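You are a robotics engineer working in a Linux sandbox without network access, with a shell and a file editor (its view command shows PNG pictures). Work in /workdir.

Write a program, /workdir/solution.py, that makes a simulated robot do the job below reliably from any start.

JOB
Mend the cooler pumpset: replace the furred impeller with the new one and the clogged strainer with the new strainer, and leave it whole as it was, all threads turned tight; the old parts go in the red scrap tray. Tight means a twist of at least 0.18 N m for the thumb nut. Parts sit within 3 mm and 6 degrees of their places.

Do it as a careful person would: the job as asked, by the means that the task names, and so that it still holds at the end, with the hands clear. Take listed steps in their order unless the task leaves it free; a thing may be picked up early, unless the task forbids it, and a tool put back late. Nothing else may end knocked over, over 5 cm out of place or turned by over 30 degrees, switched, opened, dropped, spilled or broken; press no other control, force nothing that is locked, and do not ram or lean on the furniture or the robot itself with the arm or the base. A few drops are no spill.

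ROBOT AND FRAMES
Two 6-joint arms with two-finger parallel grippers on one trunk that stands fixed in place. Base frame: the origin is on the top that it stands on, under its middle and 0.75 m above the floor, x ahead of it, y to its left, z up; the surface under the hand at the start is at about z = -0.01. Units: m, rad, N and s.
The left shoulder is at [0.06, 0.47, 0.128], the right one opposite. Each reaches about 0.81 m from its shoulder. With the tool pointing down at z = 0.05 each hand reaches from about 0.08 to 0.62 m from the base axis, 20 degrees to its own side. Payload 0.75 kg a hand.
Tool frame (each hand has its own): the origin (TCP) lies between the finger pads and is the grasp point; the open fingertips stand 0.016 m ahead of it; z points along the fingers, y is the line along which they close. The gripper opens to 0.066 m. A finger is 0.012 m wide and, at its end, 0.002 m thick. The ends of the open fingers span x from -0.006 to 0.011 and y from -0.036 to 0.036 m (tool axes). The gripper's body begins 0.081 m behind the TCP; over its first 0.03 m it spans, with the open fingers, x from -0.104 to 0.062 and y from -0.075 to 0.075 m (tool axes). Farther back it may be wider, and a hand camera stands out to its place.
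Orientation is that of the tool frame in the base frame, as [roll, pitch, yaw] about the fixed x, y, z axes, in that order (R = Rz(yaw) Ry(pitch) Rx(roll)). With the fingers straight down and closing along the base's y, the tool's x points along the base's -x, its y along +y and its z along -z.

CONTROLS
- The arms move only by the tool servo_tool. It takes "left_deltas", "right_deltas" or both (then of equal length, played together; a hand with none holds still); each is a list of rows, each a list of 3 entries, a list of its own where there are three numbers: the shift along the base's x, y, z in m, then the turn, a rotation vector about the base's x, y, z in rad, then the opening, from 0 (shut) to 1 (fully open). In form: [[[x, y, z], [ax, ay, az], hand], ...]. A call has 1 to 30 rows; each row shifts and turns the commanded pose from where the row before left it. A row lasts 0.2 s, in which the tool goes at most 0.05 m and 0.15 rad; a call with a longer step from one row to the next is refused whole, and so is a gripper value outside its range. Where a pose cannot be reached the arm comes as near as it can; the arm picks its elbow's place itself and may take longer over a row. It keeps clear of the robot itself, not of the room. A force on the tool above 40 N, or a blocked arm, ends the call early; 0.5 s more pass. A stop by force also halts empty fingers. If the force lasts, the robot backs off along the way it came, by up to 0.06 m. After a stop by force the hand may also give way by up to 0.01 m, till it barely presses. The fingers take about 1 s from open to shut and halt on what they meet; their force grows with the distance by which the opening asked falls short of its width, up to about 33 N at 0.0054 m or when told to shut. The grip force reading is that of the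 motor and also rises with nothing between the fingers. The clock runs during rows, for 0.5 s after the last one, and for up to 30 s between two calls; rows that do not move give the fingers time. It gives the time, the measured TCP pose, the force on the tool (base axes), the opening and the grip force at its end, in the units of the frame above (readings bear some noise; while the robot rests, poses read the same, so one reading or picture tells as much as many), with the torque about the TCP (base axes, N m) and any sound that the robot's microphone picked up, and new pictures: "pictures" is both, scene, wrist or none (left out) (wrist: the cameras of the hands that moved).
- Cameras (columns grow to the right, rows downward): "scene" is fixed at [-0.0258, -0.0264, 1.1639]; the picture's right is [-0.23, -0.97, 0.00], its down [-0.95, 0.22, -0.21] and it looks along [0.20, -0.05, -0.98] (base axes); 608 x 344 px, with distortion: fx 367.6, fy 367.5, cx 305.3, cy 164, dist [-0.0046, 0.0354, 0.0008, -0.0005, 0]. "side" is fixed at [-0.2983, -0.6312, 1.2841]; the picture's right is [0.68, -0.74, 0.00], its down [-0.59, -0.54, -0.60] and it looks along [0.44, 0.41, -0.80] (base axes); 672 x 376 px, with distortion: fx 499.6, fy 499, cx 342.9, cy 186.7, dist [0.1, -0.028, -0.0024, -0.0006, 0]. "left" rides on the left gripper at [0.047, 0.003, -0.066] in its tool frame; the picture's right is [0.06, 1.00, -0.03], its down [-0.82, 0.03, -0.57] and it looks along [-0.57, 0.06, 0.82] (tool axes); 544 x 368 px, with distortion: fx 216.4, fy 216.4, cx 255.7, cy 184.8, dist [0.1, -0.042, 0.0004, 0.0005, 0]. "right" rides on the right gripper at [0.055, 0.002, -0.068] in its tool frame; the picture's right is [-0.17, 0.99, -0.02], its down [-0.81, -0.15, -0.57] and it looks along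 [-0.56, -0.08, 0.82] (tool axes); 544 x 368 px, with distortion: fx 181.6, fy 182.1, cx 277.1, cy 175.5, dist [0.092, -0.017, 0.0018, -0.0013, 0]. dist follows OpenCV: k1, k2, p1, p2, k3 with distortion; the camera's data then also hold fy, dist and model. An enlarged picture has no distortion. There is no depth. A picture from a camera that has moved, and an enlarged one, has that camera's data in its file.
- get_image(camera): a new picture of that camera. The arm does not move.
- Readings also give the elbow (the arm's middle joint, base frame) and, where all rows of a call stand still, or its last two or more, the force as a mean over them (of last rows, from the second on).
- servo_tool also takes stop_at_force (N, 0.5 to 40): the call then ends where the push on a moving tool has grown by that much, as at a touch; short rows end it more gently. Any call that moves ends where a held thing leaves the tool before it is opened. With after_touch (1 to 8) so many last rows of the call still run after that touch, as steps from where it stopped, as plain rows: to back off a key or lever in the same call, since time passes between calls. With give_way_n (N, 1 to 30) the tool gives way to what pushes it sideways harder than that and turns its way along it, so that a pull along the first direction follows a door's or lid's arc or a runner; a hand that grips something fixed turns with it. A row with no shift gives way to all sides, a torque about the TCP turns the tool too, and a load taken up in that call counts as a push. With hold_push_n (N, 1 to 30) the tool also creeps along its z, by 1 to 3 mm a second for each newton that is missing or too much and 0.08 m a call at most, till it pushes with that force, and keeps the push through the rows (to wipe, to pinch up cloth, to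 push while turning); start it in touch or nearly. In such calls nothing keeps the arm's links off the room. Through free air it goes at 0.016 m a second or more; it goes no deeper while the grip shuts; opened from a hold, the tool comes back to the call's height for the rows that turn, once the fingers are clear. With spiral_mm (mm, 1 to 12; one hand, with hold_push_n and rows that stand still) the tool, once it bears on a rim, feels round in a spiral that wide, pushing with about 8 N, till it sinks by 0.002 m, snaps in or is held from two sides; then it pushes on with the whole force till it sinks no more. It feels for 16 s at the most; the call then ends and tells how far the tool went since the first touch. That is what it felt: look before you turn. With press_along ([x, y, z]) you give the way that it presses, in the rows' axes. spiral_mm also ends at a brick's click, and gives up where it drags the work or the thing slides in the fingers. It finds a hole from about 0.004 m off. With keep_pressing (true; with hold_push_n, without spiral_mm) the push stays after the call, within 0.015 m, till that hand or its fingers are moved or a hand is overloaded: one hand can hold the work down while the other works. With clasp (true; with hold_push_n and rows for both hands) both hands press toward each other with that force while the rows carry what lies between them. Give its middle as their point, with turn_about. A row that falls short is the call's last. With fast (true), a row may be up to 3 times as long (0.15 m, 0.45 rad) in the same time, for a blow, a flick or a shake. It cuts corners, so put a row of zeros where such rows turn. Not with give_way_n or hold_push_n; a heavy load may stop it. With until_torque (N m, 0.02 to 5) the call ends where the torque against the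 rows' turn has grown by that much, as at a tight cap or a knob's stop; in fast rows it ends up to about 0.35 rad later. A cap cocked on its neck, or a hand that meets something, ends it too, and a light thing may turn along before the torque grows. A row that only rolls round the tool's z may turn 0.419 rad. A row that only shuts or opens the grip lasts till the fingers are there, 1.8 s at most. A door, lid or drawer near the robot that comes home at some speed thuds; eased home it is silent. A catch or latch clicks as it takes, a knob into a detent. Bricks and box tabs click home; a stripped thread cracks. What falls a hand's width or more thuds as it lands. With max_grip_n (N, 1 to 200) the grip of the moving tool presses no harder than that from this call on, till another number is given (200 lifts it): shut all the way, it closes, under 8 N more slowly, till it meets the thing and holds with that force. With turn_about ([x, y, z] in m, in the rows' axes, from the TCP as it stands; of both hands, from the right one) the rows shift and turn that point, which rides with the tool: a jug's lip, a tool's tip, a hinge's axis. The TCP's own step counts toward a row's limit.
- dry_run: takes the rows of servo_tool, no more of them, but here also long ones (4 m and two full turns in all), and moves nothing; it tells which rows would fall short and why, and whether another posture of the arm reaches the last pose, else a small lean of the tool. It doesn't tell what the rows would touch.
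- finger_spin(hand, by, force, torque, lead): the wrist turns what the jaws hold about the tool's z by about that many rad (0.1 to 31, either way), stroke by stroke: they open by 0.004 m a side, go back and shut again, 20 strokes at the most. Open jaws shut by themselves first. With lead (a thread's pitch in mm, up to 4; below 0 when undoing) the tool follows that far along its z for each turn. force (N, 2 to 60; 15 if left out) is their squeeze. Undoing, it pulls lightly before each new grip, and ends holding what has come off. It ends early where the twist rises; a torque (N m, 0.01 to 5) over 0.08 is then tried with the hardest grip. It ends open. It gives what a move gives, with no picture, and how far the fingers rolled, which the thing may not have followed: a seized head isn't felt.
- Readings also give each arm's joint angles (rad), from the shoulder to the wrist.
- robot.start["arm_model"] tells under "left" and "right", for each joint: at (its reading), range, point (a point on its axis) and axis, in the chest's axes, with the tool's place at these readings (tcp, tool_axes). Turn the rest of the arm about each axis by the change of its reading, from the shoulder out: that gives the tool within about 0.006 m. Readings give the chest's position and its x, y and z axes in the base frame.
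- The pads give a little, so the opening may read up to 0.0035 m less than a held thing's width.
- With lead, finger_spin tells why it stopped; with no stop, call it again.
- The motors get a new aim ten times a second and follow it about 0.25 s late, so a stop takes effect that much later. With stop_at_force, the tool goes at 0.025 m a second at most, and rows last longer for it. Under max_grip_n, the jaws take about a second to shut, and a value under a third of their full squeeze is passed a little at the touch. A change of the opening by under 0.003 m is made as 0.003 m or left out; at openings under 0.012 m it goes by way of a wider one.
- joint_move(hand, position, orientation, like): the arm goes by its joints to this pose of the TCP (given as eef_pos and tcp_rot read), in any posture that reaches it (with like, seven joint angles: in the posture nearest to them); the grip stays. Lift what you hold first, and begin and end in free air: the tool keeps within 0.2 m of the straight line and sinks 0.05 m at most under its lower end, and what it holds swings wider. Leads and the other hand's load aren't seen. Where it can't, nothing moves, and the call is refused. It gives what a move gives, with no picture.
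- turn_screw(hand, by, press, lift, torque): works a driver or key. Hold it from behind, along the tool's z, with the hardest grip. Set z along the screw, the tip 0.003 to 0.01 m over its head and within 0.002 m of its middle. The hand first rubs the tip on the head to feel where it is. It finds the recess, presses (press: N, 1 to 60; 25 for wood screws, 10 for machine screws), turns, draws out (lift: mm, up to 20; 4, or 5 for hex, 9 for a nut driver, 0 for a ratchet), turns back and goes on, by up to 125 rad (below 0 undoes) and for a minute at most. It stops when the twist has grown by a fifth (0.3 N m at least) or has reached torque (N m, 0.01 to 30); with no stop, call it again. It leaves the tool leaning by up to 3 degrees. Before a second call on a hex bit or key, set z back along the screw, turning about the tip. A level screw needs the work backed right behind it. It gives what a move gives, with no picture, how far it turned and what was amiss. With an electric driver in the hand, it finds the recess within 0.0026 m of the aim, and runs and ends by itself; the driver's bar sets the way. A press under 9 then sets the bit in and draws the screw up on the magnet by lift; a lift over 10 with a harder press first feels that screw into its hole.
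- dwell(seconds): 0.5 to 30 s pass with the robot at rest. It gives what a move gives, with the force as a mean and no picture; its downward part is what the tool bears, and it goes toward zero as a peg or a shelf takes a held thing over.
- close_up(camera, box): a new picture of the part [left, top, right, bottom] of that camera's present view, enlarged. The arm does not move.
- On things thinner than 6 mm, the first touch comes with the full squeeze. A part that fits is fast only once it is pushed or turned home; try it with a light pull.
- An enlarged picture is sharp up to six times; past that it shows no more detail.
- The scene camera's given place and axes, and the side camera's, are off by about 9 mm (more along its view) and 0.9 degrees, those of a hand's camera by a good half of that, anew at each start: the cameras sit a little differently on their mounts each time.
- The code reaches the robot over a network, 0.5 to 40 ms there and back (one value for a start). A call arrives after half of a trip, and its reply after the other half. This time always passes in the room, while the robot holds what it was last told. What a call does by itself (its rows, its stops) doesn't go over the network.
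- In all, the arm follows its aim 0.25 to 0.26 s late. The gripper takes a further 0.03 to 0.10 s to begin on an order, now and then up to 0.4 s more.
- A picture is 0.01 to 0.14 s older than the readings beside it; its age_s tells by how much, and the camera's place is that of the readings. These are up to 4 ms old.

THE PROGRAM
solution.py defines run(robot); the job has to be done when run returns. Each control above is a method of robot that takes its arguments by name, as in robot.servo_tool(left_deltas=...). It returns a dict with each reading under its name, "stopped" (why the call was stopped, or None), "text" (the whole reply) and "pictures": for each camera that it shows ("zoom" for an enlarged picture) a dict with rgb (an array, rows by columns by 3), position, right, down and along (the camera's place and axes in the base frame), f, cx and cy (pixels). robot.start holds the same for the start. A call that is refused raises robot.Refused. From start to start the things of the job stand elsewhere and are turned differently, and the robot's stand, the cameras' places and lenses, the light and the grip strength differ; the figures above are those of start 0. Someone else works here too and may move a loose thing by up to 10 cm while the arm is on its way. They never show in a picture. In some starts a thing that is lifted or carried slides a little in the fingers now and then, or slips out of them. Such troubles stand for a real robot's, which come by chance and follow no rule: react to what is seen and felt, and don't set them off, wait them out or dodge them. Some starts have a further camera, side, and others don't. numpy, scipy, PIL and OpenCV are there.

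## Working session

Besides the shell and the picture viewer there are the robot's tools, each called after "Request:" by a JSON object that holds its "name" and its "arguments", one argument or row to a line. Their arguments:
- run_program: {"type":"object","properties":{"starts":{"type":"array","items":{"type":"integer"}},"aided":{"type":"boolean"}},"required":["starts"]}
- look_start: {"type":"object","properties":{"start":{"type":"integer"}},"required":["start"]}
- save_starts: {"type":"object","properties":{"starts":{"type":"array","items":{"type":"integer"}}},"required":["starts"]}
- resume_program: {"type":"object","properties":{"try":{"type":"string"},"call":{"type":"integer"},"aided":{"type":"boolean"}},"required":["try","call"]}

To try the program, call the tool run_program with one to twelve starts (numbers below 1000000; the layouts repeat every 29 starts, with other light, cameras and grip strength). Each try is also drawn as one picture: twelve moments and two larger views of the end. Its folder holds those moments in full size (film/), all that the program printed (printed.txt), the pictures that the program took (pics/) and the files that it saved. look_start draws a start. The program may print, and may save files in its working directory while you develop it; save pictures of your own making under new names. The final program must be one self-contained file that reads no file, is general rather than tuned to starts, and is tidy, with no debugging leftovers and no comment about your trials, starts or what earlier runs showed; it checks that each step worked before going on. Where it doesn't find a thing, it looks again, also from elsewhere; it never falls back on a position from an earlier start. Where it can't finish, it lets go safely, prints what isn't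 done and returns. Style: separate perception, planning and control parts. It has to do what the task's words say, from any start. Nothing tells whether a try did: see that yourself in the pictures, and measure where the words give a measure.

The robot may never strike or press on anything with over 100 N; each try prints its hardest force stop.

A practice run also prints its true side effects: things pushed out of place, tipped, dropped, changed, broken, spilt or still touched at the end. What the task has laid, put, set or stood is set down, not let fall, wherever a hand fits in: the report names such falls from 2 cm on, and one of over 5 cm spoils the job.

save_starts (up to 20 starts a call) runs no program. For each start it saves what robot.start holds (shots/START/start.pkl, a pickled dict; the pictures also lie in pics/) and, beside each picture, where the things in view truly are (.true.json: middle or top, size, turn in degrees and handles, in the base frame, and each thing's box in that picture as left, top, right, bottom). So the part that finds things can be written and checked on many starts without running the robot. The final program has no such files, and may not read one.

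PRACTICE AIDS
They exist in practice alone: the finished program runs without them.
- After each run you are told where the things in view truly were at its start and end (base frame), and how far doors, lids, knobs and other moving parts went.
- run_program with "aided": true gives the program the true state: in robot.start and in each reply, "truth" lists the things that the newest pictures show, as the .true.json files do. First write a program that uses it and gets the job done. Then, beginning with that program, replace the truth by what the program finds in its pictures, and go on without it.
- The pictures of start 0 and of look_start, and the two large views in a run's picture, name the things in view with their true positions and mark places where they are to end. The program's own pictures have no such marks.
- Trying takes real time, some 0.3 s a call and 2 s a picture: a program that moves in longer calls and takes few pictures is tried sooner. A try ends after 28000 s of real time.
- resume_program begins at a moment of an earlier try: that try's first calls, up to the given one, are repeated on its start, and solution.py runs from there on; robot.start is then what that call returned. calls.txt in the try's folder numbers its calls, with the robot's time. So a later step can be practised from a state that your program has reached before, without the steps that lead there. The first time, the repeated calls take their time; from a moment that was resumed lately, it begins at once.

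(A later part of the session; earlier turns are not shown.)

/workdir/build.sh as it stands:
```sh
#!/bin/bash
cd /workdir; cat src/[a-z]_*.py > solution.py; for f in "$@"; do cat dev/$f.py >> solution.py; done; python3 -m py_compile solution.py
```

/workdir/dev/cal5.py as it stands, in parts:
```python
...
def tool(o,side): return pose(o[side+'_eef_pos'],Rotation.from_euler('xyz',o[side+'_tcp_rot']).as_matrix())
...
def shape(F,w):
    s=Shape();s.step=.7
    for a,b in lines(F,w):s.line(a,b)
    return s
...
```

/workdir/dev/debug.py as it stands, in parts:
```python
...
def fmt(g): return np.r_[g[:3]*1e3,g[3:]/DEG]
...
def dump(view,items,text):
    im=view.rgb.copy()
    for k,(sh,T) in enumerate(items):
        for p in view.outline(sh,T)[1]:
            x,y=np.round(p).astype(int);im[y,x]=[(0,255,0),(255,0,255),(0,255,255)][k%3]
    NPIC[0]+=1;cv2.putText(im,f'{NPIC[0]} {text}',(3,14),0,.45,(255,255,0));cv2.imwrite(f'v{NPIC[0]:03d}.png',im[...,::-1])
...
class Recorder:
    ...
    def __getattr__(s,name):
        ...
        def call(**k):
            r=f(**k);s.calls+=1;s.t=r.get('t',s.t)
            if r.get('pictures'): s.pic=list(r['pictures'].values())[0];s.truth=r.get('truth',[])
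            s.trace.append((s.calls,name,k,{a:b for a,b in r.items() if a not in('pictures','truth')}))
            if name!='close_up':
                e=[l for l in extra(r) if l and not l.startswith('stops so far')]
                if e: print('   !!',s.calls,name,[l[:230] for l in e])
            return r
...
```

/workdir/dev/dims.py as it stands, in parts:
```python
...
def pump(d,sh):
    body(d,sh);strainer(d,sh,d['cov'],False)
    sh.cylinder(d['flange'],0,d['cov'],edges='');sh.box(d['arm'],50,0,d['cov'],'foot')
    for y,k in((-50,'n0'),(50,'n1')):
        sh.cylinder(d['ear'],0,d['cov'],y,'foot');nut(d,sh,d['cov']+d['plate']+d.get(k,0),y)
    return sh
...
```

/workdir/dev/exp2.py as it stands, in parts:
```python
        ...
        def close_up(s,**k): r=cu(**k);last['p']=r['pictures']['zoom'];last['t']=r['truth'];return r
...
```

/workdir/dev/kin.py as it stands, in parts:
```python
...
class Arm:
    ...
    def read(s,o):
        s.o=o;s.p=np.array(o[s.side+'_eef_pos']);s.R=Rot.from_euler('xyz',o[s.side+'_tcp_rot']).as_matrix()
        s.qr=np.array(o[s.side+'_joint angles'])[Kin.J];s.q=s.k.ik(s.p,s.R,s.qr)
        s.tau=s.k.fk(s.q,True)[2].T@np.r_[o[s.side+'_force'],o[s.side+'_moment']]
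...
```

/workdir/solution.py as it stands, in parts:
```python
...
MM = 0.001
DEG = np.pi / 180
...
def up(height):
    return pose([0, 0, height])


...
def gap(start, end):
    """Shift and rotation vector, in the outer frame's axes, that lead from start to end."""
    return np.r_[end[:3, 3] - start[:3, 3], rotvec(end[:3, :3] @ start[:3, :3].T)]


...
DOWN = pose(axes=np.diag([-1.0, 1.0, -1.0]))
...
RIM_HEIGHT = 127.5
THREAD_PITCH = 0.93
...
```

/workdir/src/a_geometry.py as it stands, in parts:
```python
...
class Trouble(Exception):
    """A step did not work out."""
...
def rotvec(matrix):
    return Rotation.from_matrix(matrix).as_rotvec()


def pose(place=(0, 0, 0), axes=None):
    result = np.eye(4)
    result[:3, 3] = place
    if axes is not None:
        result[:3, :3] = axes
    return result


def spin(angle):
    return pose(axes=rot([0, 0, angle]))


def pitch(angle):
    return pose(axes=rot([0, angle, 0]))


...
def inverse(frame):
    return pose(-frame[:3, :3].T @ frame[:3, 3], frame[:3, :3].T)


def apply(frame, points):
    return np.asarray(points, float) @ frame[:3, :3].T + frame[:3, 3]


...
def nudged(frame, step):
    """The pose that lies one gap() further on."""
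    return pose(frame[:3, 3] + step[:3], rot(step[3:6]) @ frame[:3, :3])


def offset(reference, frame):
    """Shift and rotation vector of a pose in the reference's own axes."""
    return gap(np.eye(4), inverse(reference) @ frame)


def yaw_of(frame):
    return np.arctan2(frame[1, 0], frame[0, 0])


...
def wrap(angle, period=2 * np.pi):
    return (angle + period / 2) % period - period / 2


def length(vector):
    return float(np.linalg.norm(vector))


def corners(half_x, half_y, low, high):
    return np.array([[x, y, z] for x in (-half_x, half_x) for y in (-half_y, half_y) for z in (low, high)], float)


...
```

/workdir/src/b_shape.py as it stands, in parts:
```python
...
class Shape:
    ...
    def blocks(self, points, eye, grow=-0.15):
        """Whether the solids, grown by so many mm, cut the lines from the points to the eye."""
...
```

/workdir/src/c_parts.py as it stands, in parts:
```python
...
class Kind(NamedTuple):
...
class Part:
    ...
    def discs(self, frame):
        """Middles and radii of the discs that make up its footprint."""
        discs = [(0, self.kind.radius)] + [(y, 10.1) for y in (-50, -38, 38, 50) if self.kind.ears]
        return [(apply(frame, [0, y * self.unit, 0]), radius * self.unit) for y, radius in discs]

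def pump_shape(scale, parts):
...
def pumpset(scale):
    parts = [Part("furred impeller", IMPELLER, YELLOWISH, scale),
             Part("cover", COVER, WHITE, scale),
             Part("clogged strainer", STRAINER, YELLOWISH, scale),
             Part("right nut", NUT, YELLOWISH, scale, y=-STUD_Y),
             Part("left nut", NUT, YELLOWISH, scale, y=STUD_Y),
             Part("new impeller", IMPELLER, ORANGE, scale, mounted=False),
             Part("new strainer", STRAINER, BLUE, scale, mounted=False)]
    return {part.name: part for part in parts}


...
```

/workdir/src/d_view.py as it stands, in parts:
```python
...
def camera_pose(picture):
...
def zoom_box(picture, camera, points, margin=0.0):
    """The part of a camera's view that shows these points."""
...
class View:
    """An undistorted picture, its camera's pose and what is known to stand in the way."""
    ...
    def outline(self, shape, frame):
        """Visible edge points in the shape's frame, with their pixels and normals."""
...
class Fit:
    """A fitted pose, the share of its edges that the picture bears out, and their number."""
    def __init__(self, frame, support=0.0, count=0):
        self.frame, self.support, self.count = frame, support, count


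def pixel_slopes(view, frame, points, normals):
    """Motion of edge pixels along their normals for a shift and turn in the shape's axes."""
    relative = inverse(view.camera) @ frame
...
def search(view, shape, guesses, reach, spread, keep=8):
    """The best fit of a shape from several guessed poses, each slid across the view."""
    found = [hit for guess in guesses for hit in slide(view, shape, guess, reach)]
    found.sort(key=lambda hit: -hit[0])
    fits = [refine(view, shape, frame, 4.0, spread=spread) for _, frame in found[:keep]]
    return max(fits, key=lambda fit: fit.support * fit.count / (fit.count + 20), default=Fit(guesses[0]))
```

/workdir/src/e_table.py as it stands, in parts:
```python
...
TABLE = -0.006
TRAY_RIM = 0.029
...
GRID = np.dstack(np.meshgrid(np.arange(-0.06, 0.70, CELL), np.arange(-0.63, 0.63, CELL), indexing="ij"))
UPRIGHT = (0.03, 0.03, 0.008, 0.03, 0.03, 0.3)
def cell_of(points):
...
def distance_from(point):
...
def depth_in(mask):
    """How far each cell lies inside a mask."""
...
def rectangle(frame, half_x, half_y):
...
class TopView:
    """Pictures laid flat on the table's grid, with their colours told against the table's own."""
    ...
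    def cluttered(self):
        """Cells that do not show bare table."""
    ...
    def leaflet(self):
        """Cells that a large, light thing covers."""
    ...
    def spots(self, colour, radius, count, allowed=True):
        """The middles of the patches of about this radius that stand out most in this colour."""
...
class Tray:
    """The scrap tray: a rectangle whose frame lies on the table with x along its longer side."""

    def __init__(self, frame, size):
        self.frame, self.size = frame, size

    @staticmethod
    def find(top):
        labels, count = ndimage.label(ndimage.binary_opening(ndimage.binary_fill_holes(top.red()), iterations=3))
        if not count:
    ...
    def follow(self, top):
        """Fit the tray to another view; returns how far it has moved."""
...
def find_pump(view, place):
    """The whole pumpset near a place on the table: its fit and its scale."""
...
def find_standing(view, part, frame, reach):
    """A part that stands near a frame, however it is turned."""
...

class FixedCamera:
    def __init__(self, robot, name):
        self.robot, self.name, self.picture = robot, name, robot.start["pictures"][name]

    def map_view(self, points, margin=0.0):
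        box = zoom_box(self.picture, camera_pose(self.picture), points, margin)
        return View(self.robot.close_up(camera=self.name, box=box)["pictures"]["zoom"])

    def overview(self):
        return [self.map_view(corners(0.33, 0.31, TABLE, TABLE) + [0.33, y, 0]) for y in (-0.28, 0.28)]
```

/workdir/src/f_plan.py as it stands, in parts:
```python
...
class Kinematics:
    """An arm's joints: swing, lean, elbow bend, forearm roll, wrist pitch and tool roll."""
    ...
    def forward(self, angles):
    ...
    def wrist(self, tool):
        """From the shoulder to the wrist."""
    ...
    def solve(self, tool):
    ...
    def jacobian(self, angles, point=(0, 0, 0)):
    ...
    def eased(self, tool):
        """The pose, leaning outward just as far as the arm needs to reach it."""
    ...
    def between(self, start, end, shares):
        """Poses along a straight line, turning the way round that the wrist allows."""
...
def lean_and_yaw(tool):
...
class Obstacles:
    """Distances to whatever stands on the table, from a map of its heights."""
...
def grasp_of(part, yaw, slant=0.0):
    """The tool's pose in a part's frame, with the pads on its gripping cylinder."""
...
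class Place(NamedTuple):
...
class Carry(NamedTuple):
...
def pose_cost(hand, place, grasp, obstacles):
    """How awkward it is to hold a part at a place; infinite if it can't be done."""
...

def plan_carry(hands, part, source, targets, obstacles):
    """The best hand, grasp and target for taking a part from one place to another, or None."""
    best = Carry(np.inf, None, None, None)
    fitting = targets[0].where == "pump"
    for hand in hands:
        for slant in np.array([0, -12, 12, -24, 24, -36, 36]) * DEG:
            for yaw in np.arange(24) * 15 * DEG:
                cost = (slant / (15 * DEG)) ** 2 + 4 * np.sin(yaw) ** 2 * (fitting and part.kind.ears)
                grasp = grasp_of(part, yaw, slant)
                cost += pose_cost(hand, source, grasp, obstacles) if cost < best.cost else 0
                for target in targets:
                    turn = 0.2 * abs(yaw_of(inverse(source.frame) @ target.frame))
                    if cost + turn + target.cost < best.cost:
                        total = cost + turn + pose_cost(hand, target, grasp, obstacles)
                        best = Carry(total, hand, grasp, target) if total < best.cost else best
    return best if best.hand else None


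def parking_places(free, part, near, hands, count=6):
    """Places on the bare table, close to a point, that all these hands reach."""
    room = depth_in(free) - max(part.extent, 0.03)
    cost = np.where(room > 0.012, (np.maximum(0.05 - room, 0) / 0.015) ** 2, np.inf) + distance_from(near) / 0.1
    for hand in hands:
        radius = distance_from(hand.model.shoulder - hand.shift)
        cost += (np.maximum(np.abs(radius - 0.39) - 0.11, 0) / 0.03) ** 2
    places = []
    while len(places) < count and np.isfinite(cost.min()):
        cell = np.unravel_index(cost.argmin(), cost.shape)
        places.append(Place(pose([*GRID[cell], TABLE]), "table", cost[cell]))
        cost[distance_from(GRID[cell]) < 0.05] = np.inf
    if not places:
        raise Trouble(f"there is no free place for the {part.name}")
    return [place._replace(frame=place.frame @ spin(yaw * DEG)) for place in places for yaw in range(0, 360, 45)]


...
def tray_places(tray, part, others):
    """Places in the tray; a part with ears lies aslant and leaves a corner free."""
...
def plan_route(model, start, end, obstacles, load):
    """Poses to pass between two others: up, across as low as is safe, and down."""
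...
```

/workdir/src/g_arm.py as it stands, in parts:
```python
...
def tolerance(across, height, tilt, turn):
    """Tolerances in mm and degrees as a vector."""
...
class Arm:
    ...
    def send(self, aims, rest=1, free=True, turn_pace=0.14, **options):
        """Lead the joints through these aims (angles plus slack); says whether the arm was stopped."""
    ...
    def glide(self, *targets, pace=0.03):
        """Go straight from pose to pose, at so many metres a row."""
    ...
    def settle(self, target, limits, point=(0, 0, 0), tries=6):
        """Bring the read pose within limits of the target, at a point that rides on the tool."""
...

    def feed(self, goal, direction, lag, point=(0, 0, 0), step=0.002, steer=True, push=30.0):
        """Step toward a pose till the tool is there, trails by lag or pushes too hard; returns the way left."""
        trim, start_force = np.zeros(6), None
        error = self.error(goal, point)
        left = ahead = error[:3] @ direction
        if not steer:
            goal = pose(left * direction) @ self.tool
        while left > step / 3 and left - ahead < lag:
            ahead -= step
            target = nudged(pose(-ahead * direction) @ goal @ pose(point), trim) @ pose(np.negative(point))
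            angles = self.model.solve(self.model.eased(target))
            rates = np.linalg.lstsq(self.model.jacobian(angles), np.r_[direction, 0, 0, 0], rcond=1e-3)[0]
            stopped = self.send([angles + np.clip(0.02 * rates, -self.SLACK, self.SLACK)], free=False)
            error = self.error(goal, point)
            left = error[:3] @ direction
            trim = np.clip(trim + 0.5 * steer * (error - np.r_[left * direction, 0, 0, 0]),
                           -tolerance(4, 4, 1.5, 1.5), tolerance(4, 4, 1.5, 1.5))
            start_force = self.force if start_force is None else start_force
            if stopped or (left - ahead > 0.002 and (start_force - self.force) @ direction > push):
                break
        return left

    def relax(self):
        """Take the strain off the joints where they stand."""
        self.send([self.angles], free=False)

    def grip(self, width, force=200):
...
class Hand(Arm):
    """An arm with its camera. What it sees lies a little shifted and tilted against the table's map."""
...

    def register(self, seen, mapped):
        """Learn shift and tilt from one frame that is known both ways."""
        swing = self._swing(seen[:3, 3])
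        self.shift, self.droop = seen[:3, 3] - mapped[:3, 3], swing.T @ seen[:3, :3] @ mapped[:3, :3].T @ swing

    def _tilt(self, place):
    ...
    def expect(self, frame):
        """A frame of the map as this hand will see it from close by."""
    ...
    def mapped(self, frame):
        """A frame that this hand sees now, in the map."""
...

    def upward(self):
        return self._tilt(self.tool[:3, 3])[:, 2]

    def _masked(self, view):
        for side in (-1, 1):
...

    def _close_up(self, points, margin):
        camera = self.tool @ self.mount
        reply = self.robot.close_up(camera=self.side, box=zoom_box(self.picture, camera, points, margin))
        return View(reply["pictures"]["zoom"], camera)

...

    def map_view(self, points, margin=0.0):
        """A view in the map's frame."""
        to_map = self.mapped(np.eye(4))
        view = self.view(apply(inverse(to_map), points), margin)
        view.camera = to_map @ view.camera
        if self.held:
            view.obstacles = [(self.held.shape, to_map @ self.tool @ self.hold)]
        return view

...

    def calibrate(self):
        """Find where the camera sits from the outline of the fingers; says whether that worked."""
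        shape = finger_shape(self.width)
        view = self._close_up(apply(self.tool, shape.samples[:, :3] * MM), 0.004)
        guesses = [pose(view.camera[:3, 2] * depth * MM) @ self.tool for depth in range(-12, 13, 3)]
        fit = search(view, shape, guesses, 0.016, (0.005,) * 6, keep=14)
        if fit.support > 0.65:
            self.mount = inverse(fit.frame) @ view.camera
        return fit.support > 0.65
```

```bash
cd /workdir && python3 - <<'E'
p='src/g_arm.py';s=open(p).read()
a=s.index('    def feed(');b=s.index('    def relax')
s=s[:a]+'''    def feed(self, goal, lag, point=(0, 0, 0), step=0.002, steer=False, push=30.0):
        """Step up or down to a pose till the tool is there, trails by lag or pushes too hard.

        Returns the way that is left."""
        error = self.error(goal, point)
        sign = np.sign(error[2])
        left = ahead = abs(error[2])
        trim, most, free_force = np.zeros(6), tolerance(4, 0, 1.5, 1.5), None
        while left > step / 3 and left - ahead < lag:
            ahead -= step
            target = nudged(up(-sign * ahead) @ goal @ pose(point), trim) @ pose(np.negative(point))
            angles = self.model.solve(self.model.eased(target))
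            rates = np.linalg.lstsq(self.model.jacobian(angles), sign * np.eye(6)[2], rcond=1e-3)[0]
            stopped = self.send([angles + np.clip(0.02 * rates, -self.SLACK, self.SLACK)], free=False)
            error = self.error(goal, point)
            left = sign * error[2]
            trim = np.clip(trim + 0.5 * steer * error, -most, most)
            free_force = self.force[2] if free_force is None or left - ahead < 0.0008 else free_force
            if stopped or (left - ahead > 0.0018 and sign * (free_force - self.force[2]) > push):
                break
        return left

'''+s[b:]
s=s.replace('''    def upward(self):
        return self._tilt(self.tool[:3, 3])[:, 2]

''','')
open(p,'w').write(s)
p='src/f_plan.py';s=open(p).read()
a=s.index('def plan_carry');b=s.index('def parking_places')
s=s[:a]+'''def plan_delivery(hand, part, grasp, targets, obstacles, cost=0.0, best=Carry(np.inf, None, None, None)):
    """The best target for a part that is held in this way, unless a better plan is known."""
    for target in targets:
        total = cost + 0.1 * abs(yaw_of(target.frame @ grasp @ DOWN))
        if target.where == "pump":
            askew = (target.frame @ grasp)[:3, 1] @ targets[0].frame[:3, 0]
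            total += askew ** 2 * (4 if part.kind.ears else 1)
        if total + target.cost < best.cost:
            total += pose_cost(hand, target, grasp, obstacles)
            best = Carry(total, hand, grasp, target) if total < best.cost else best
    return best


def plan_carry(hands, part, source, targets, obstacles):
    """The best hand, grasp and target for taking a part from one place to another."""
    best = Carry(np.inf, None, None, None)
    for slant in np.array([0, -12, 12, -24, 24, -36, 36]) * DEG:
        for hand in hands:
            for yaw in np.arange(24) * 15 * DEG:
                grasp = grasp_of(part, yaw, slant)
                cost = (slant / (15 * DEG)) ** 2 + pose_cost(hand, source, grasp, obstacles)
                if cost < best.cost:
                    best = plan_delivery(hand, part, grasp, targets, obstacles, cost, best)
    return best


'''+s[b:]
open(p,'w').write(s)
p='src/e_table.py';s=open(p).read()
a=s.index('class FixedCamera')
s=s[:a]+'''class SceneCamera:
    def __init__(self, robot):
        self.robot, self.picture = robot, robot.start["pictures"]["scene"]
        self.correction = np.eye(4)

    def map_view(self, points, margin=0.0):
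        camera = self.correction @ camera_pose(self.picture)
        reply = self.robot.close_up(camera="scene", box=zoom_box(self.picture, camera, points, margin))
        return View(reply["pictures"]["zoom"], camera)

    def overview(self):
        return [self.map_view(corners(0.33, 0.31, TABLE, TABLE) + [0.33, y, 0]) for y in (-0.28, 0.28)]


class Bench:
    """What is known of the table and the things on it."""

    def __init__(self, robot):
        self.scene = SceneCamera(robot)
        self.pump, self.scale, self.parts = None, 1.0, {}
        self.tray = None
        self.seen = self.clutter = self.leaflet = np.zeros(GRID.shape[:2], bool)

    def survey(self):
        self.views = self.scene.overview()
        top = TopView(self.views)
        self.seen, self.clutter, self.leaflet = top.seen, top.cluttered(), top.leaflet()
        if self.pump is not None:
            self.leaflet &= distance_from(self.pump[:3, 3]) > 0.13
        self.spot_tray(self.scene)

    def _overview(self, eye):
        return self.views if eye is self.scene else eye.overview()

    def spot_tray(self, eye):
        tray = Tray.find(TopView(self._overview(eye), TRAY_RIM))
        if tray and (self.tray is None or (tray.size > self.tray.size - 0.015).all()):
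            self.tray = tray
        return tray is not None

    def spot_pump(self, eye):
        allowed = ~self.leaflet & ~self.tray_cells(0.015)
        for place in TopView(self._overview(eye)).spots(YELLOWISH, 0.08, 4, allowed):
            fit, scale = find_pump(eye.map_view(corners(0.1, 0.1, 0, 0.15) + place), place)
            if fit.support > 0.5 and fit.count > 300 and 0.85 < scale < 1.25:
                self.pump, self.scale, self.parts = fit.frame, scale, pumpset(scale)
                return True
        return False

    def spot_part(self, eye, part):
        allowed = ~self.leaflet & (distance_from(self.pump[:3, 3]) > 0.05)
        for other in self.parts.values():
            if other is not part and other.frame is not None:
                allowed &= distance_from(other.frame[:3, 3]) > other.kind.radius * other.unit + 0.006
        top = TopView(self._overview(eye), 0.5 * part.kind.height * part.unit)
        places = top.spots(part.colour, part.kind.radius * part.unit, 6, allowed)
        if part.frame is not None:
            places.insert(0, part.frame[:3, 3])
        for place in places:
            guess = pose(place, None if part.frame is None else part.frame[:3, :3])
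            view = eye.map_view(corners(part.extent, part.extent, 0, 0.04) + place, 0.015)
            view.obstacles.append((self.stack(), self.pump))
            fit = find_standing(view, part, guess, 0.025)
            if fit.support > 0.58 and fit.count > 60:
                part.frame = fit.frame
                return True
        return False

    def stack(self, without=None):
        return pump_shape(self.scale, [part for part in self.parts.values() if part.mounted and part is not without])

    def tray_cells(self, margin=0.0):
        if self.tray is None:
            return np.zeros(GRID.shape[:2], bool)
        return rectangle(self.tray.frame, *(self.tray.size / 2 + margin))

    def in_tray(self, part):
        return part.frame is not None and self.tray_cells(-0.015)[cell_of(part.frame[:3, 3])]

    def heights(self, without=None):
        """How high things may stand over each cell."""
        heights = 0.05 * self.clutter
        heights[self.tray_cells(0.015)] = TRAY_RIM
        heights[self.tray_cells(-0.012)] = 0.004
        unit = self.scale * MM
        if self.pump is not None:
            points = apply(inverse(self.pump), np.dstack([GRID, 0 * heights + TABLE])[self.clutter])
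            eye = apply(inverse(self.pump), self.views[0].camera[:3, 3])
            heights[self.clutter] = np.where(self.stack().blocks(points, eye, 12), 0.004, heights[self.clutter])
        for part in sorted(self.parts.values(), key=lambda part: part is not without):
            for middle, radius in part.discs(part.frame) if part.frame is not None else ():
                margin, height = (0.03, 0) if part is without else (0.003, part.kind.height * unit + 0.004)
                heights[distance_from(middle) < radius + margin] = height
        layers = [(self.leaflet, np.minimum(0.03 + 3 * depth_in(self.leaflet), 0.28)),
                  (distance_from([0, 0]) < 0.055, 0.04), (distance_from([0, 0]) < 0.03, 1.0),
                  ((GRID[..., 0] < 0.16) & (np.abs(GRID[..., 1]) > 0.36), 0.08)]
        if self.pump is not None:
            top = max([STUD_TOP] + [part.kind.seat + part.rise + part.kind.height
                                    for part in self.parts.values() if part.mounted and part is not without])
            layers += [(rectangle(self.pump, 60 * unit, 100 * unit), 0.018),
                       (distance_from(self.pump[:3, 3]) < 46 * unit, 33 * unit),
                       (distance_from(self.pump[:3, 3]) < 35 * unit, (RIM_HEIGHT + min(top, 38)) * unit),
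                       (rectangle(self.pump, 13 * unit, 63 * unit), (RIM_HEIGHT + top) * unit),
                       (rectangle(self.pump @ pose([35 * unit, 0, 0]), 35 * unit, 9 * unit), RIM_HEIGHT * unit)]
        return np.max([heights] + [cells * height for cells, height in layers], axis=0)


'''
open(p,'w').write(s)
E
cat > src/h_job.py <<'E'
# ======================================================================================
# Control: what a hand does with a part
# ======================================================================================

END_OF_ROLL = 2.7
TIGHT = 0.36


class Worker:
    """One hand at work on the bench."""

    def __init__(self, hand, bench):
        self.hand, self.bench = hand, bench

    # ---- moving about

    def travel(self, target, without=None):
        hand = self.hand
        load = apply(hand.hold, hand.held.bounds) if hand.held else None
        obstacles = Obstacles(self.bench.heights(without or hand.held))
        hand.glide(*plan_route(hand.model, hand.tool, target, obstacles, load))

    def stand_back(self):
        if length(self.hand.error(self.hand.rest)[:3]) > 0.03:
            self.travel(self.hand.rest)

    def prepare(self):
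        hand = self.hand
        hand.glide(up(max(0.0, 0.3 - hand.tool[2, 3])) @ hand.tool, hand.rest)
        hand.grip(0.04)
        for turn in (0.0, 0.8, -0.8, 1.6, -1.6, 2.4):
            hand.roll(turn)
            if hand.calibrate():
                return
        raise Trouble(f"the {hand.side} camera does not show its fingers")

    # ---- looking

    def watch_pump(self, part=None, frame=None, reach=0.0):
        """Find the pump anew, and return the view, which also shows a part that is at this frame."""
        hand, stack = self.hand, self.bench.stack(part)
        points = apply(hand.pump, corners(32, 60, 0, 25) * self.bench.scale * MM)
        view = hand.view(np.vstack([points, apply(frame, part.bounds)]) if part else points, reach / 2)
        view.obstacles = [(part.shape, frame)] if part else []
        fit = refine(view, stack, hand.pump, 5, spread=(0.005,) * 3 + (0.02,) * 3)
        if reach or fit.support < 0.5:
            wide = reach > 0.02
            guesses = [up(height * MM) @ hand.pump @ spin(yaw * DEG)
                       for height in (range(-18, 19, 6) if wide else (-5, 0, 5))
                       for yaw in (range(-9, 10, 3) if wide else (-2, 0, 2))]
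            spread = (0.02,) * 3 + (0.08 if wide else 0.03,) * 3
            fit = max(fit, search(view, stack, guesses, max(reach, 0.012), spread, 8 if wide else 3), key=Fit.score)
        if fit.score() < 0.35:
            raise Trouble("the pump is not where it should be")
        hand.pump = fit.frame
        view.obstacles = [(stack, hand.pump)]
        return view

    def meet_pump(self):
        """Look at the pump from two sides; returns how much larger it is than was thought."""
        hand, bench = self.hand, self.bench
        hand.pump = bench.pump
        hand.grip(0.066)
        toward = (hand.model.shoulder - bench.pump[:3, 3]) * [1, 1, 0]
        self.travel(pose(0.03 * toward / length(toward)) @ bench.pump @ up(0.06 * bench.scale + 0.055) @ DOWN)
        self.watch_pump(reach=0.07)
        hand.glide(hand.pump @ up(0.06 * bench.scale + 0.04) @ DOWN)
        self.watch_pump(reach=0.015)

    def gauge_scale(self):
        """The pump's true scale, from two views with the camera on opposite sides."""
        hand, eyes, rays = self.hand, [], []
        for roll in np.clip(hand.angles[5], -1.3, 1.3) + np.array([-1.4, 1.4]):
            hand.roll(roll)
            eyes.append(self.watch_pump(reach=0.012).camera[:3, 3])
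            rays.append(hand.pump[:3, 3] - eyes[-1])
        base, spread = eyes[1] - eyes[0], rays[0] - rays[1]
        return self.bench.scale * np.clip(base @ spread / (spread @ spread), 0.96, 1.04)

    def watch_mounted(self, part, rises=(0.0,), reach=0.0):
        """Measure how high a part sits on the pump."""
        hand = self.hand
        view = self.watch_pump(part, hand.pump @ part.seat(part.rise + rises[-1]), reach)
        spread = (0.001, 0.001, 0.005, 0.04, 0.04, 0.1)
        fit = max((refine(view, part.shape, hand.pump @ part.seat(part.rise + rise), 6, spread=spread)
                   for rise in rises), key=Fit.score)
        if fit.support < 0.4:
            raise Trouble(f"the {part.name} is not seen on the pump")
        part.rise = offset(hand.pump @ part.seat(), fit.frame)[2] / part.unit
        return fit.frame

    def watch_held(self, view=None):
        """Measure how the part lies in the fingers."""
        hand, part = self.hand, self.hand.held
        frame = hand.tool @ hand.hold
        view = view or hand.view(apply(frame, part.bounds))
        spread = (0.003, 0.003, 0.003, 0.04, 0.04, 0.04)
        fit = refine(view, part.shape, frame, 6, spread=spread)
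        if fit.support < 0.55:
            guesses = [hand.tool @ up(depth * MM) @ pitch(tilt * DEG) @ hand.hold
                       for depth in (-4, 0, 4, 8) for tilt in range(-18, 19, 6)]
            fit = max(fit, search(view, part.shape, guesses, 0.008, spread), key=Fit.score)
        if fit.support < 0.35:
            raise Trouble(f"the {part.name} is not seen in the fingers")
        hand.hold = inverse(hand.tool) @ fit.frame

    def watch_standing(self, part, frame, reach):
        view = self.hand.view(apply(frame, part.bounds), reach)
        view.obstacles = [(self.bench.stack(), inverse(self.hand.mapped(np.eye(4))) @ self.bench.pump)]
        level = pose(frame[:3, 3], self.hand.expect(pose(frame[:3, 3]))[:3, :3])
        level = level @ spin(yaw_of(inverse(level) @ frame))
        fit = refine(view, part.shape, frame, 6, level, UPRIGHT)
        if fit.support < 0.65:
            fits = [find_standing(view, part, up(height * MM) @ level, reach) for height in (-6, 0, 6)]
            fit = max(fits + [fit], key=Fit.score)
        if fit.score() < 0.4:
            raise Trouble(f"the {part.name} is not where it was")
        part.frame = self.hand.mapped(fit.frame)
        return fit.frame

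    # ---- taking

    def open_for(self, part):
        self.hand.grip(part.kind.grip * part.unit + (0.009 if part.kind is NUT and part.mounted else 0.014))

    def close_on(self, part, frame, force=200):
        hand = self.hand
        hand.relax()
        hand.grip(0, force)
        if abs(hand.width + 0.001 - part.kind.grip * part.unit) > 0.004:
            raise Trouble(f"the fingers missed the {part.name}")
        hand.held, hand.hold = part, inverse(hand.tool) @ frame

    def pick_up(self, part, grasp):
        hand = self.hand
        frame = hand.expect(part.frame)
        self.open_for(part)
        self.travel(up(0.065) @ frame @ grasp, part)
        seen = self.watch_standing(part, frame, 0.03)
        if length(gap(frame, seen)[:3]) > 0.03 or length(gap(frame, seen)[3:]) > 0.3:
            raise Trouble(f"the {part.name} has been moved")
        hand.settle(up(0.026) @ seen @ grasp, tolerance(1.5, 3, 1.5, 2), tries=3)
        seen = self.watch_standing(part, seen, 0.008)
        hand.settle(seen @ grasp, tolerance(1, 1.2, 1, 2))
        self.close_on(part, seen)
        hand.glide(up(0.02) @ hand.tool, pace=0.01)
        part.frame = None
        self.watch_held()

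    def go_over(self, part, grasp):
        hand = self.hand
        self.open_for(part)
        self.travel(up(0.045) @ hand.pump @ part.seat(part.rise) @ grasp, part)
        return self.watch_mounted(part, (3.0, 0.0), 0.015)

    def take_off(self, part, grasp):
        hand = self.hand
        self.go_over(part, grasp)
        hand.settle(up(0.024) @ hand.pump @ part.seat(part.rise) @ grasp, tolerance(1.5, 3, 1.5, 2), tries=3)
        frame = self.watch_mounted(part)
        hand.settle(frame @ grasp, tolerance(0.9, 1.2, 1, 2))
        self.close_on(part, frame)
        self.draw_off(part)

    def draw_off(self, part):
        hand = self.hand
        way = max(part.kind.entry - part.kind.seat - part.rise, 0) * part.unit + 0.004
        for _ in range(3):
            way = hand.feed(up(way) @ hand.tool, 0.016, step=0.004)
            if way < 0.002:
                break
            hand.relax()
        else:
            raise Trouble(f"the {part.name} does not come off")
        part.mounted, part.rise = False, 0.0
        hand.glide(up(0.012) @ hand.tool, pace=0.01)
        self.watch_held()

    # ---- putting down

    def let_go(self):
        hand = self.hand
        hand.relax()
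        self.open_for(hand.held)
        hand.glide(up(0.032) @ hand.tool, pace=0.008)

    def set_down(self, place):
        hand, part, tray = self.hand, self.hand.held, self.bench.tray
        frame = place.frame
        if place.where == "tray":
            local = inverse(tray.frame) @ frame
            for height in (0.11, 0.07, 0.07, 0.07):
                self.travel(up(height) @ hand.expect(tray.frame @ local) @ inverse(hand.hold))
                if tray.follow(TopView(hand.overview(), TRAY_RIM)) < 0.012 and height < 0.1:
                    break
            frame = tray.frame @ local
        self.travel(up(0.04) @ hand.expect(frame) @ inverse(hand.hold))
        self.watch_held()
        goal = hand.expect(frame) @ inverse(hand.hold)
        hand.glide(up(0.03) @ goal, up(0.016) @ goal, pace=0.01)
        if hand.feed(up(-0.016) @ goal, 0.005, push=4.0) < 0.001:
            raise Trouble(f"nothing bears the {part.name}")
        frame = hand.tool @ hand.hold
        part.frame = hand.mapped(frame)
        self.let_go()
        self.watch_standing(part, frame, 0.012)

    def fit_on(self, place):
        """Put the held part on its shaft or studs."""
        hand, part = self.hand, self.hand.held
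        seat = inverse(self.bench.pump) @ place.frame
        entry = (part.kind.entry - part.kind.seat) * part.unit

        def above(height, aside=(0, 0)):
            return hand.pump @ pose([*aside, height]) @ seat @ inverse(hand.hold)

        def look(reach=0.0):
            self.watch_held(self.watch_pump(part, hand.tool @ hand.hold, reach))
            return offset(hand.pump @ seat, hand.tool @ hand.hold)

        self.travel(above(entry + 0.028))
        look(0.015)
        limits = tolerance(0.6, 2.0, 1.2, 0.6 if part.kind.ears else 2.5)
        for attempt in range(14):
            aside = 0.0003 * np.sqrt(max(attempt - 2, 0)) * np.array([np.cos(2.4 * attempt), np.sin(2.4 * attempt)])
            hand.glide(above(entry + 0.009), pace=0.008)
            look()
            hand.settle(above(entry + 0.004, aside), limits, hand.hold[:3, 3])
            look()
            hand.feed(above(entry - 0.005, aside), 0.0035, hand.hold[:3, 3], steer=True, push=8.0)
            if look()[2] < entry - 0.003:
                break
        else:
            raise Trouble(f"the {part.name} does not go on")
        firm = part.kind is IMPELLER
        hand.feed(up(-entry - 0.004) @ hand.tool, 0.012 if firm else 0.005, push=28.0 if firm else 6.0)
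        part.rise = look()[2] / part.unit
        part.mounted = True
        self.let_go()
        self.watch_mounted(part, (-part.rise, 0.0))

    # ---- threads

    def grip_nut(self, nut, roll, force):
        hand = self.hand
        self.open_for(nut)
        hand.roll(roll)
        frame = hand.pump @ nut.seat(nut.rise)
        grasp = frame @ grasp_of(nut, 0.0)
        hand.settle(grasp @ spin(yaw_of(inverse(grasp) @ hand.tool)), tolerance(0.8, 2, 1, 9), tries=4)
        self.close_on(nut, frame, force)

    def unscrew(self, nut):
        hand = self.hand
        self.go_over(nut, grasp_of(nut, 0.0))
        hand.glide(up(0.025) @ hand.pump @ nut.seat(nut.rise) @ grasp_of(nut, 0.0), pace=0.01)
        self.watch_mounted(nut)
        for _ in range(16):
            self.grip_nut(nut, END_OF_ROLL, 200 if nut.rise < 0.6 else 16)
            start = hand.tool[2, 3]
            hand.roll(-END_OF_ROLL, free=False)
            nut.rise += 0.8 * THREAD_PITCH
            if nut.rise > 0.7 * THREAD_LENGTH:
                hand.feed(up(0.009) @ hand.tool, 0.005, step=0.003, push=8.0)
                hand.relax()
            lifted = (hand.tool[2, 3] - start) / nut.unit
            hand.hold = inverse(hand.tool) @ self.watch_mounted(nut, (0.0, lifted))
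            if lifted > 4 and nut.rise > THREAD_LENGTH + 3:
                hand.grip(0)
                return self.draw_off(nut)
        raise Trouble(f"the {nut.name} does not come off its thread")

    def screw_down(self, nut):
        hand = self.hand
        self.go_over(nut, grasp_of(nut, 0.0))
        hand.glide(up(0.025) @ hand.pump @ nut.seat(nut.rise) @ grasp_of(nut, 0.0), pace=0.01)
        self.watch_mounted(nut)
        for _ in range(16):
            self.grip_nut(nut, -END_OF_ROLL, 12)
            if nut.rise > 0.7 * THREAD_LENGTH:
                hand.feed(up(-0.008) @ hand.tool, 0.0015, step=0.001)
            stopped = hand.roll(END_OF_ROLL - 0.5, free=False, until_torque=0.2)
            nut.rise -= 0.5 * THREAD_PITCH
            self.watch_mounted(nut)
            if nut.rise < 0.8 and (stopped or hand.twist > 0.14) and self.tighten():
                return self.let_go()
        raise Trouble(f"the {nut.name} does not turn tight")

    def tighten(self):
        hand = self.hand
        hand.grip(0)
        while hand.command[5] < END_OF_ROLL + 0.2:
            hand.roll(hand.angles[5] + hand.wound[5] + 0.03, free=False, rest=2)
            if hand.twist > TIGHT:
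                return True
        return False


# ======================================================================================
# The job
# ======================================================================================

class Job:
    def __init__(self, robot):
        self.bench = Bench(robot)
        self.hands = [Hand(robot, "left"), Hand(robot, "right")]
        self.workers = {hand: Worker(hand, self.bench) for hand in self.hands}

    def steps(self):
        return [("look over the bench", self.look_over),
                ("take off the right nut", self.remove_nut, "right nut"),
                ("take off the left nut", self.remove_nut, "left nut"),
                ("scrap the clogged strainer", self.move, "clogged strainer", "tray"),
                ("take off the cover", self.move, "cover", "table"),
                ("scrap the furred impeller", self.move, "furred impeller", "tray"),
                ("fit the new impeller", self.move, "new impeller", "pump"),
                ("put the cover back", self.move, "cover", "pump"),
                ("fit the new strainer", self.move, "new strainer", "pump"),
                ("put the right nut on", self.move, "right nut", "pump"),
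                ("turn the right nut tight", self.fasten_nut, "right nut"),
                ("put the left nut on", self.move, "left nut", "pump"),
                ("turn the left nut tight", self.fasten_nut, "left nut"),
                ("stand back", self.survey)]

    def survey(self):
        for worker in self.workers.values():
            worker.stand_back()
        self.bench.survey()

    def nearest_hand(self, frame):
        return min(self.hands, key=lambda hand: length(hand.model.wrist(hand.expect(frame) @ DOWN)))

    def find(self, name, spot):
        if not spot(self.bench.scene):
            raise Trouble(f"the {name} is nowhere to be seen")

    def look_over(self):
        bench = self.bench
        for worker in self.workers.values():
            worker.prepare()
        bench.survey()
        self.find("pump", bench.spot_pump)
        first = self.nearest_hand(bench.pump)
        for hand in sorted(self.hands, key=lambda hand: hand is not first):
            worker = self.workers[hand]
            worker.meet_pump()
            if hand is first:
                bench.scale = worker.gauge_scale()
                bench.parts = pumpset(bench.scale)
                worker.watch_pump(reach=0.012)
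            worker.stand_back()
        shift = pose((np.mean([hand.pump[:3, 3] for hand in self.hands], axis=0) - bench.pump[:3, 3]) * [1, 1, 0])
        bench.scene.correction, bench.pump = shift @ bench.scene.correction, shift @ bench.pump
        bench.pump[2, 3] = TABLE + RIM_HEIGHT * MM * bench.scale
        for hand in self.hands:
            hand.register(hand.pump, bench.pump)
        bench.survey()
        self.find("scrap tray", bench.spot_tray)
        for part in bench.parts.values():
            if not part.mounted:
                self.find(part.name, lambda eye: bench.spot_part(eye, part))

    def places(self, part, where, hands):
        bench = self.bench
        if where == "pump":
            count = part.kind.symmetry or 12
            turns = [0.0] if part.kind is COVER else np.arange(count) * 2 * np.pi / count
            return [Place(bench.pump @ part.seat() @ spin(turn), "pump") for turn in turns]
        if where == "tray":
            others = [disc for other in bench.parts.values() if other is not part and bench.in_tray(other)
                      for disc in other.discs(inverse(bench.tray.frame) @ other.frame)]
            return tray_places(bench.tray, part, others)
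        free = bench.seen & (bench.heights() == 0) & (distance_from(bench.pump[:3, 3]) > 0.11)
        return parking_places(free, part, (bench.pump @ part.seat())[:3, 3], hands)

    def park(self, hand):
        """Stand what a hand holds on the table."""
        part = hand.held
        targets = self.places(part, "table", [hand])
        carry = plan_delivery(hand, part, inverse(hand.hold), targets, Obstacles(self.bench.heights(part)))
        if not carry.hand:
            raise Trouble(f"no place for the {part.name} is within reach")
        self.workers[hand].set_down(carry.target)

    def remove_nut(self, name):
        nut = self.bench.parts[name]
        self.survey()
        hand = self.nearest_hand(self.bench.pump @ nut.seat())
        self.workers[hand].unscrew(nut)
        self.park(hand)

    def fasten_nut(self, name):
        nut = self.bench.parts[name]
        hand = self.nearest_hand(self.bench.pump @ nut.seat())
        for other in self.hands:
            if other is not hand:
                self.workers[other].stand_back()
        self.workers[hand].screw_down(nut)

    def plan(self, part, where):
        bench = self.bench
        source = Place(bench.pump @ part.seat(part.rise), "pump") if part.mounted else Place(part.frame, "table")
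        obstacles = Obstacles(bench.heights(part))
        targets = self.places(part, where, [self.nearest_hand(source.frame)])
        direct = plan_carry(self.hands, part, source, targets, obstacles)
        if direct.cost > 12:
            relay = plan_carry(self.hands, part, source, self.places(part, "table", self.hands), obstacles)
            direct = relay if relay.cost + 8 < direct.cost else direct
        if not direct.hand:
            raise Trouble(f"the {part.name} is out of reach")
        return direct

    def move(self, name, where):
        part = self.bench.parts[name]
        for _ in range(3):
            self.survey()
            if not part.mounted:
                self.find(name, lambda eye: self.bench.spot_part(eye, part))
            carry = self.plan(part, where)
            worker = self.workers[carry.hand]
            (worker.take_off if part.mounted else worker.pick_up)(part, carry.grasp)
            (worker.fit_on if carry.target.where == "pump" else worker.set_down)(carry.target)
            if carry.target.where == where:
                return
        raise Trouble(f"the {name} can't be brought to the {where}")


def run(robot):
    job = Job(robot)
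    for text, action, *arguments in job.steps():
        action(*arguments)
E
cat > dev/trace.py <<'E'
# development harness: logging, overlays, checkpoints
import traceback,sys,os
cv2.setNumThreads(1)
LOG=open('log.txt','w');REC=[None];VIEWS=[]
def log(*a): print(f'[{REC[0].calls} {REC[0].t:.0f}]',*a,file=LOG,flush=True)
def flush_views(keep=0):
    while len(VIEWS)>keep:
        v=VIEWS.pop(0);im=v.rgb.copy();txt=v.tag
        for k,(sc,px) in enumerate(v.best.values()):
            for x,y in np.round(px).astype(int):
                if 0<=x<im.shape[1] and 0<=y<im.shape[0]:im[y,x]=[(0,255,0),(255,0,255),(0,255,255)][k%3]
            txt+=' %.2f'%sc[1]
        cv2.putText(im,f'{v.n} {txt}',(3,14),0,.45,(255,255,0));cv2.imwrite(f'v{v.n:04d}.jpg',im[...,::-1],[1,92])
_vi=View.__init__
def vi(s,*a,**k):
    _vi(s,*a,**k);s.n=REC[0].calls;s.best={};s.tag='/'.join([f.name for f in traceback.extract_stack() if f.name not in('vi','_close_up','view','map_view','w','<lambda>','<listcomp>')][-3:]);flush_views();VIEWS.append(s)
View.__init__=vi
_refine=refine
def refine(view,shape,*a,**k):
    f=_refine(view,shape,*a,**k)
    if f.count and f.score()>view.best.get(id(shape),[(-1,)])[0][0]: view.best[id(shape)]=((f.score(),f.support),view.outline(shape,f.frame)[1])
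    return f
def sups(): return ' '.join('%.2f'%b[0][1] for b in VIEWS[-1].best.values()) if VIEWS else ''
def hook(cls,name,after):
    f=getattr(cls,name)
    def w(s,*a,**k):
        r=f(s,*a,**k);log(name,after(s,r,*a,**k));return r
    setattr(cls,name,w)
def rel(s):
    h=s.hand;T=inverse(h.pump@h.held.seat())@h.tool@h.hold;n=h.held.kind.symmetry
    return f'rel {T[:3,3]*1e3} tilt {T[:2,2]/DEG} yaw {wrap(yaw_of(T)/DEG,360/n) if n else 0:.1f}' if length(T[:3,3])<.08 else ''
hook(Worker,'watch_held',lambda s,r,*a:f'{sups()} hold {s.hand.hold[:3,3]*1e3} {s.hand.hold[:2,2]/DEG} {rel(s)}')
hook(Worker,'watch_mounted',lambda s,r,p,*a:f'{sups()} rise {p.rise:.2f} {fmt(offset(s.hand.pump@p.seat(p.rise),r))} tool {apply(inverse(r),s.hand.tool[:3,3])*1e3} {(inverse(s.hand.pump)@s.hand.tool)[:2,2]/DEG} w {s.hand.width}')
hook(Worker,'watch_standing',lambda s,r,p,f,*a:f'{sups()} {fmt(gap(f,r))} map {p.frame[:3,3]*1e3}')
hook(Worker,'gauge_scale',lambda s,r:f'{s.bench.scale:.4f} -> {r:.4f}')
hook(Worker,'close_on',lambda s,r,p,*a:f'{s.hand.width*1e3:.1f} of {p.kind.grip*p.unit*1e3:.1f} hold {s.hand.hold[:3,3]*1e3} {s.hand.hold[:2,2]/DEG}')
hook(Hand,'register',lambda s,r,*a:f'{s.side} {s.shift*1e3} {rotvec(s.droop)/DEG}')
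hook(Hand,'calibrate',lambda s,r:f'{sups()} {s.mount[:3,3]*1e3}')
hook(Arm,'feed',lambda s,r,g,*a,**k:f'left {r*1e3:.1f} F {s.force} err {fmt(s.error(g))}')
hook(Arm,'roll',lambda s,r,*a,**k:f'{s.angles[5]:.3f} cmd {s.command[5]:.3f} twist {s.twist:.2f} {r}')
hook(Bench,'spot_part',lambda s,r,e,p:f'{p.name} {r} {sups()} {p.frame[:3,3]*1e3 if p.frame is not None else None}')
hook(Job,'plan',lambda s,r,p,w:f'{p.name} {r.hand.side} cost {r.cost:.1f} slant {np.arcsin(r.grasp[2,0])/DEG:.0f} to {r.target.where} {r.target.frame[:2,3]} yaw {yaw_of(r.target.frame@r.grasp@DOWN)/DEG:.0f}')
class Saver(pickle.Pickler):
    def persistent_id(s,o): return 'robot' if isinstance(o,Recorder) else None
class Loader(pickle.Unpickler):
    def persistent_load(s,p): return REC[0]
    def find_class(s,m,n): return globals()[n] if m==__name__ else super().find_class(m,n)
Kind.__reduce_ex__=lambda s,p:(kind_named,(s.build.__name__[4:].upper(),))
def kind_named(n): return globals()[n]
View.__getstate__=lambda s:dict(camera=s.camera)
def checkpoint(job,k):
    import types
    m=types.ModuleType(__name__);vars(m).update(globals());sys.modules[__name__]=m
    Saver(open(f'ck{k}.pkl','wb')).dump((job,REC[0].calls))
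RESUME=None
def run(robot):
    REC[0]=robot=Recorder(robot);first=0
    if RESUME: first=RESUME[1];job,robot.calls=Loader(open(f'/workdir/runs/{RESUME[0]}/ck{first}.pkl','rb')).load()
    else: job=Job(robot)
    try:
        for k,(text,action,*a) in list(enumerate(job.steps()))[first:]:
            checkpoint(job,k);log('=====',k,text);action(*a)
        print('ALL DONE')
    except Exception as e:
        log(traceback.format_exc());print('FAILED',k,text,repr(e))
    finally: flush_views();pickle.dump(robot.trace,open('trace.pkl','wb'));log('cpu',time.process_time())
E
python3 - <<'E'
p='/workdir/dev/debug.py';s=open(p).read()
s=s.replace("if e: print('   !!',s.calls,name,","if e: log('   !!',name,")
open(p,'w').write(s)
p='/workdir/src/d_view.py';s=open(p).read()
s=s.replace('''        self.frame, self.support, self.count = frame, support, count
''','''        self.frame, self.support, self.count = frame, support, count

    def score(self):
        return self.support * self.count / (self.count + 20)
''').replace("key=lambda fit: fit.support * fit.count / (fit.count + 20)","key=Fit.score")
open(p,'w').write(s)
E
./build.sh debug trace; cd dev; python3 - <<'E'
from lib import *
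s=pickle.load(open('../shots/4/start.pkl','rb'))
for side in('left','right'):
    K=Kinematics(s,side);T=pose(s[side+'_eef_pos'],Rotation.from_euler('xyz',s[side+'_tcp_rot']).as_matrix());q=K.solve(T);print(q,s[side+'_joint angles'],fmt(gap(T,K.forward(q))),K.limits.T,K.upper,K.fore,K.hand)
T=K.eased(pose([.35,.05,.25])@DOWN);print(T,K.solve(T),lean_and_yaw(T),fmt(gap(T,K.between(T,T,[.5])[0])))
E
```

```text
[ 0.   -0.14  1.39 -0.    1.9   0.  ] [-0.003, -0.335, 0.0, 1.588, 0.002, 1.899, -0.003] [ 0.  0. -0. -0.  0. -0.] [[-3.05 -1.62 -0.16 -3.06 -1.83 -3.05]
 [ 3.06  1.42  2.91  3.05  2.2   3.06]] 0.30588098992908996 0.30000803322577885 0.199709263680982
[ 0.65  0.12  1.13 -0.    1.9   0.65] [0.649, -0.072, 0.0, 1.321, -0.002, 1.904, 0.651] [-0.  0.  0.  0. -0.  0.] [[-3.05 -1.62 -0.16 -3.05 -1.83 -3.05]
 [ 3.05  1.42  2.91  3.05  2.2   3.06]] 0.30583999084488606 0.30001663287224595 0.19971204270148563
[[-0.98 -0.04  0.2   0.35]
 [ 0.04  0.94  0.35  0.05]
 [-0.2   0.35 -0.92  0.25]
 [ 0.    0.    0.    1.  ]] [ 1.06  0.88  0.32 -0.    1.53  1.06] (array([ 0.36, -0.2 ,  0.  ]), np.float64(-2.2984963692007634e-16)) [ 0.  0.  0. -0. -0. -0.]
```

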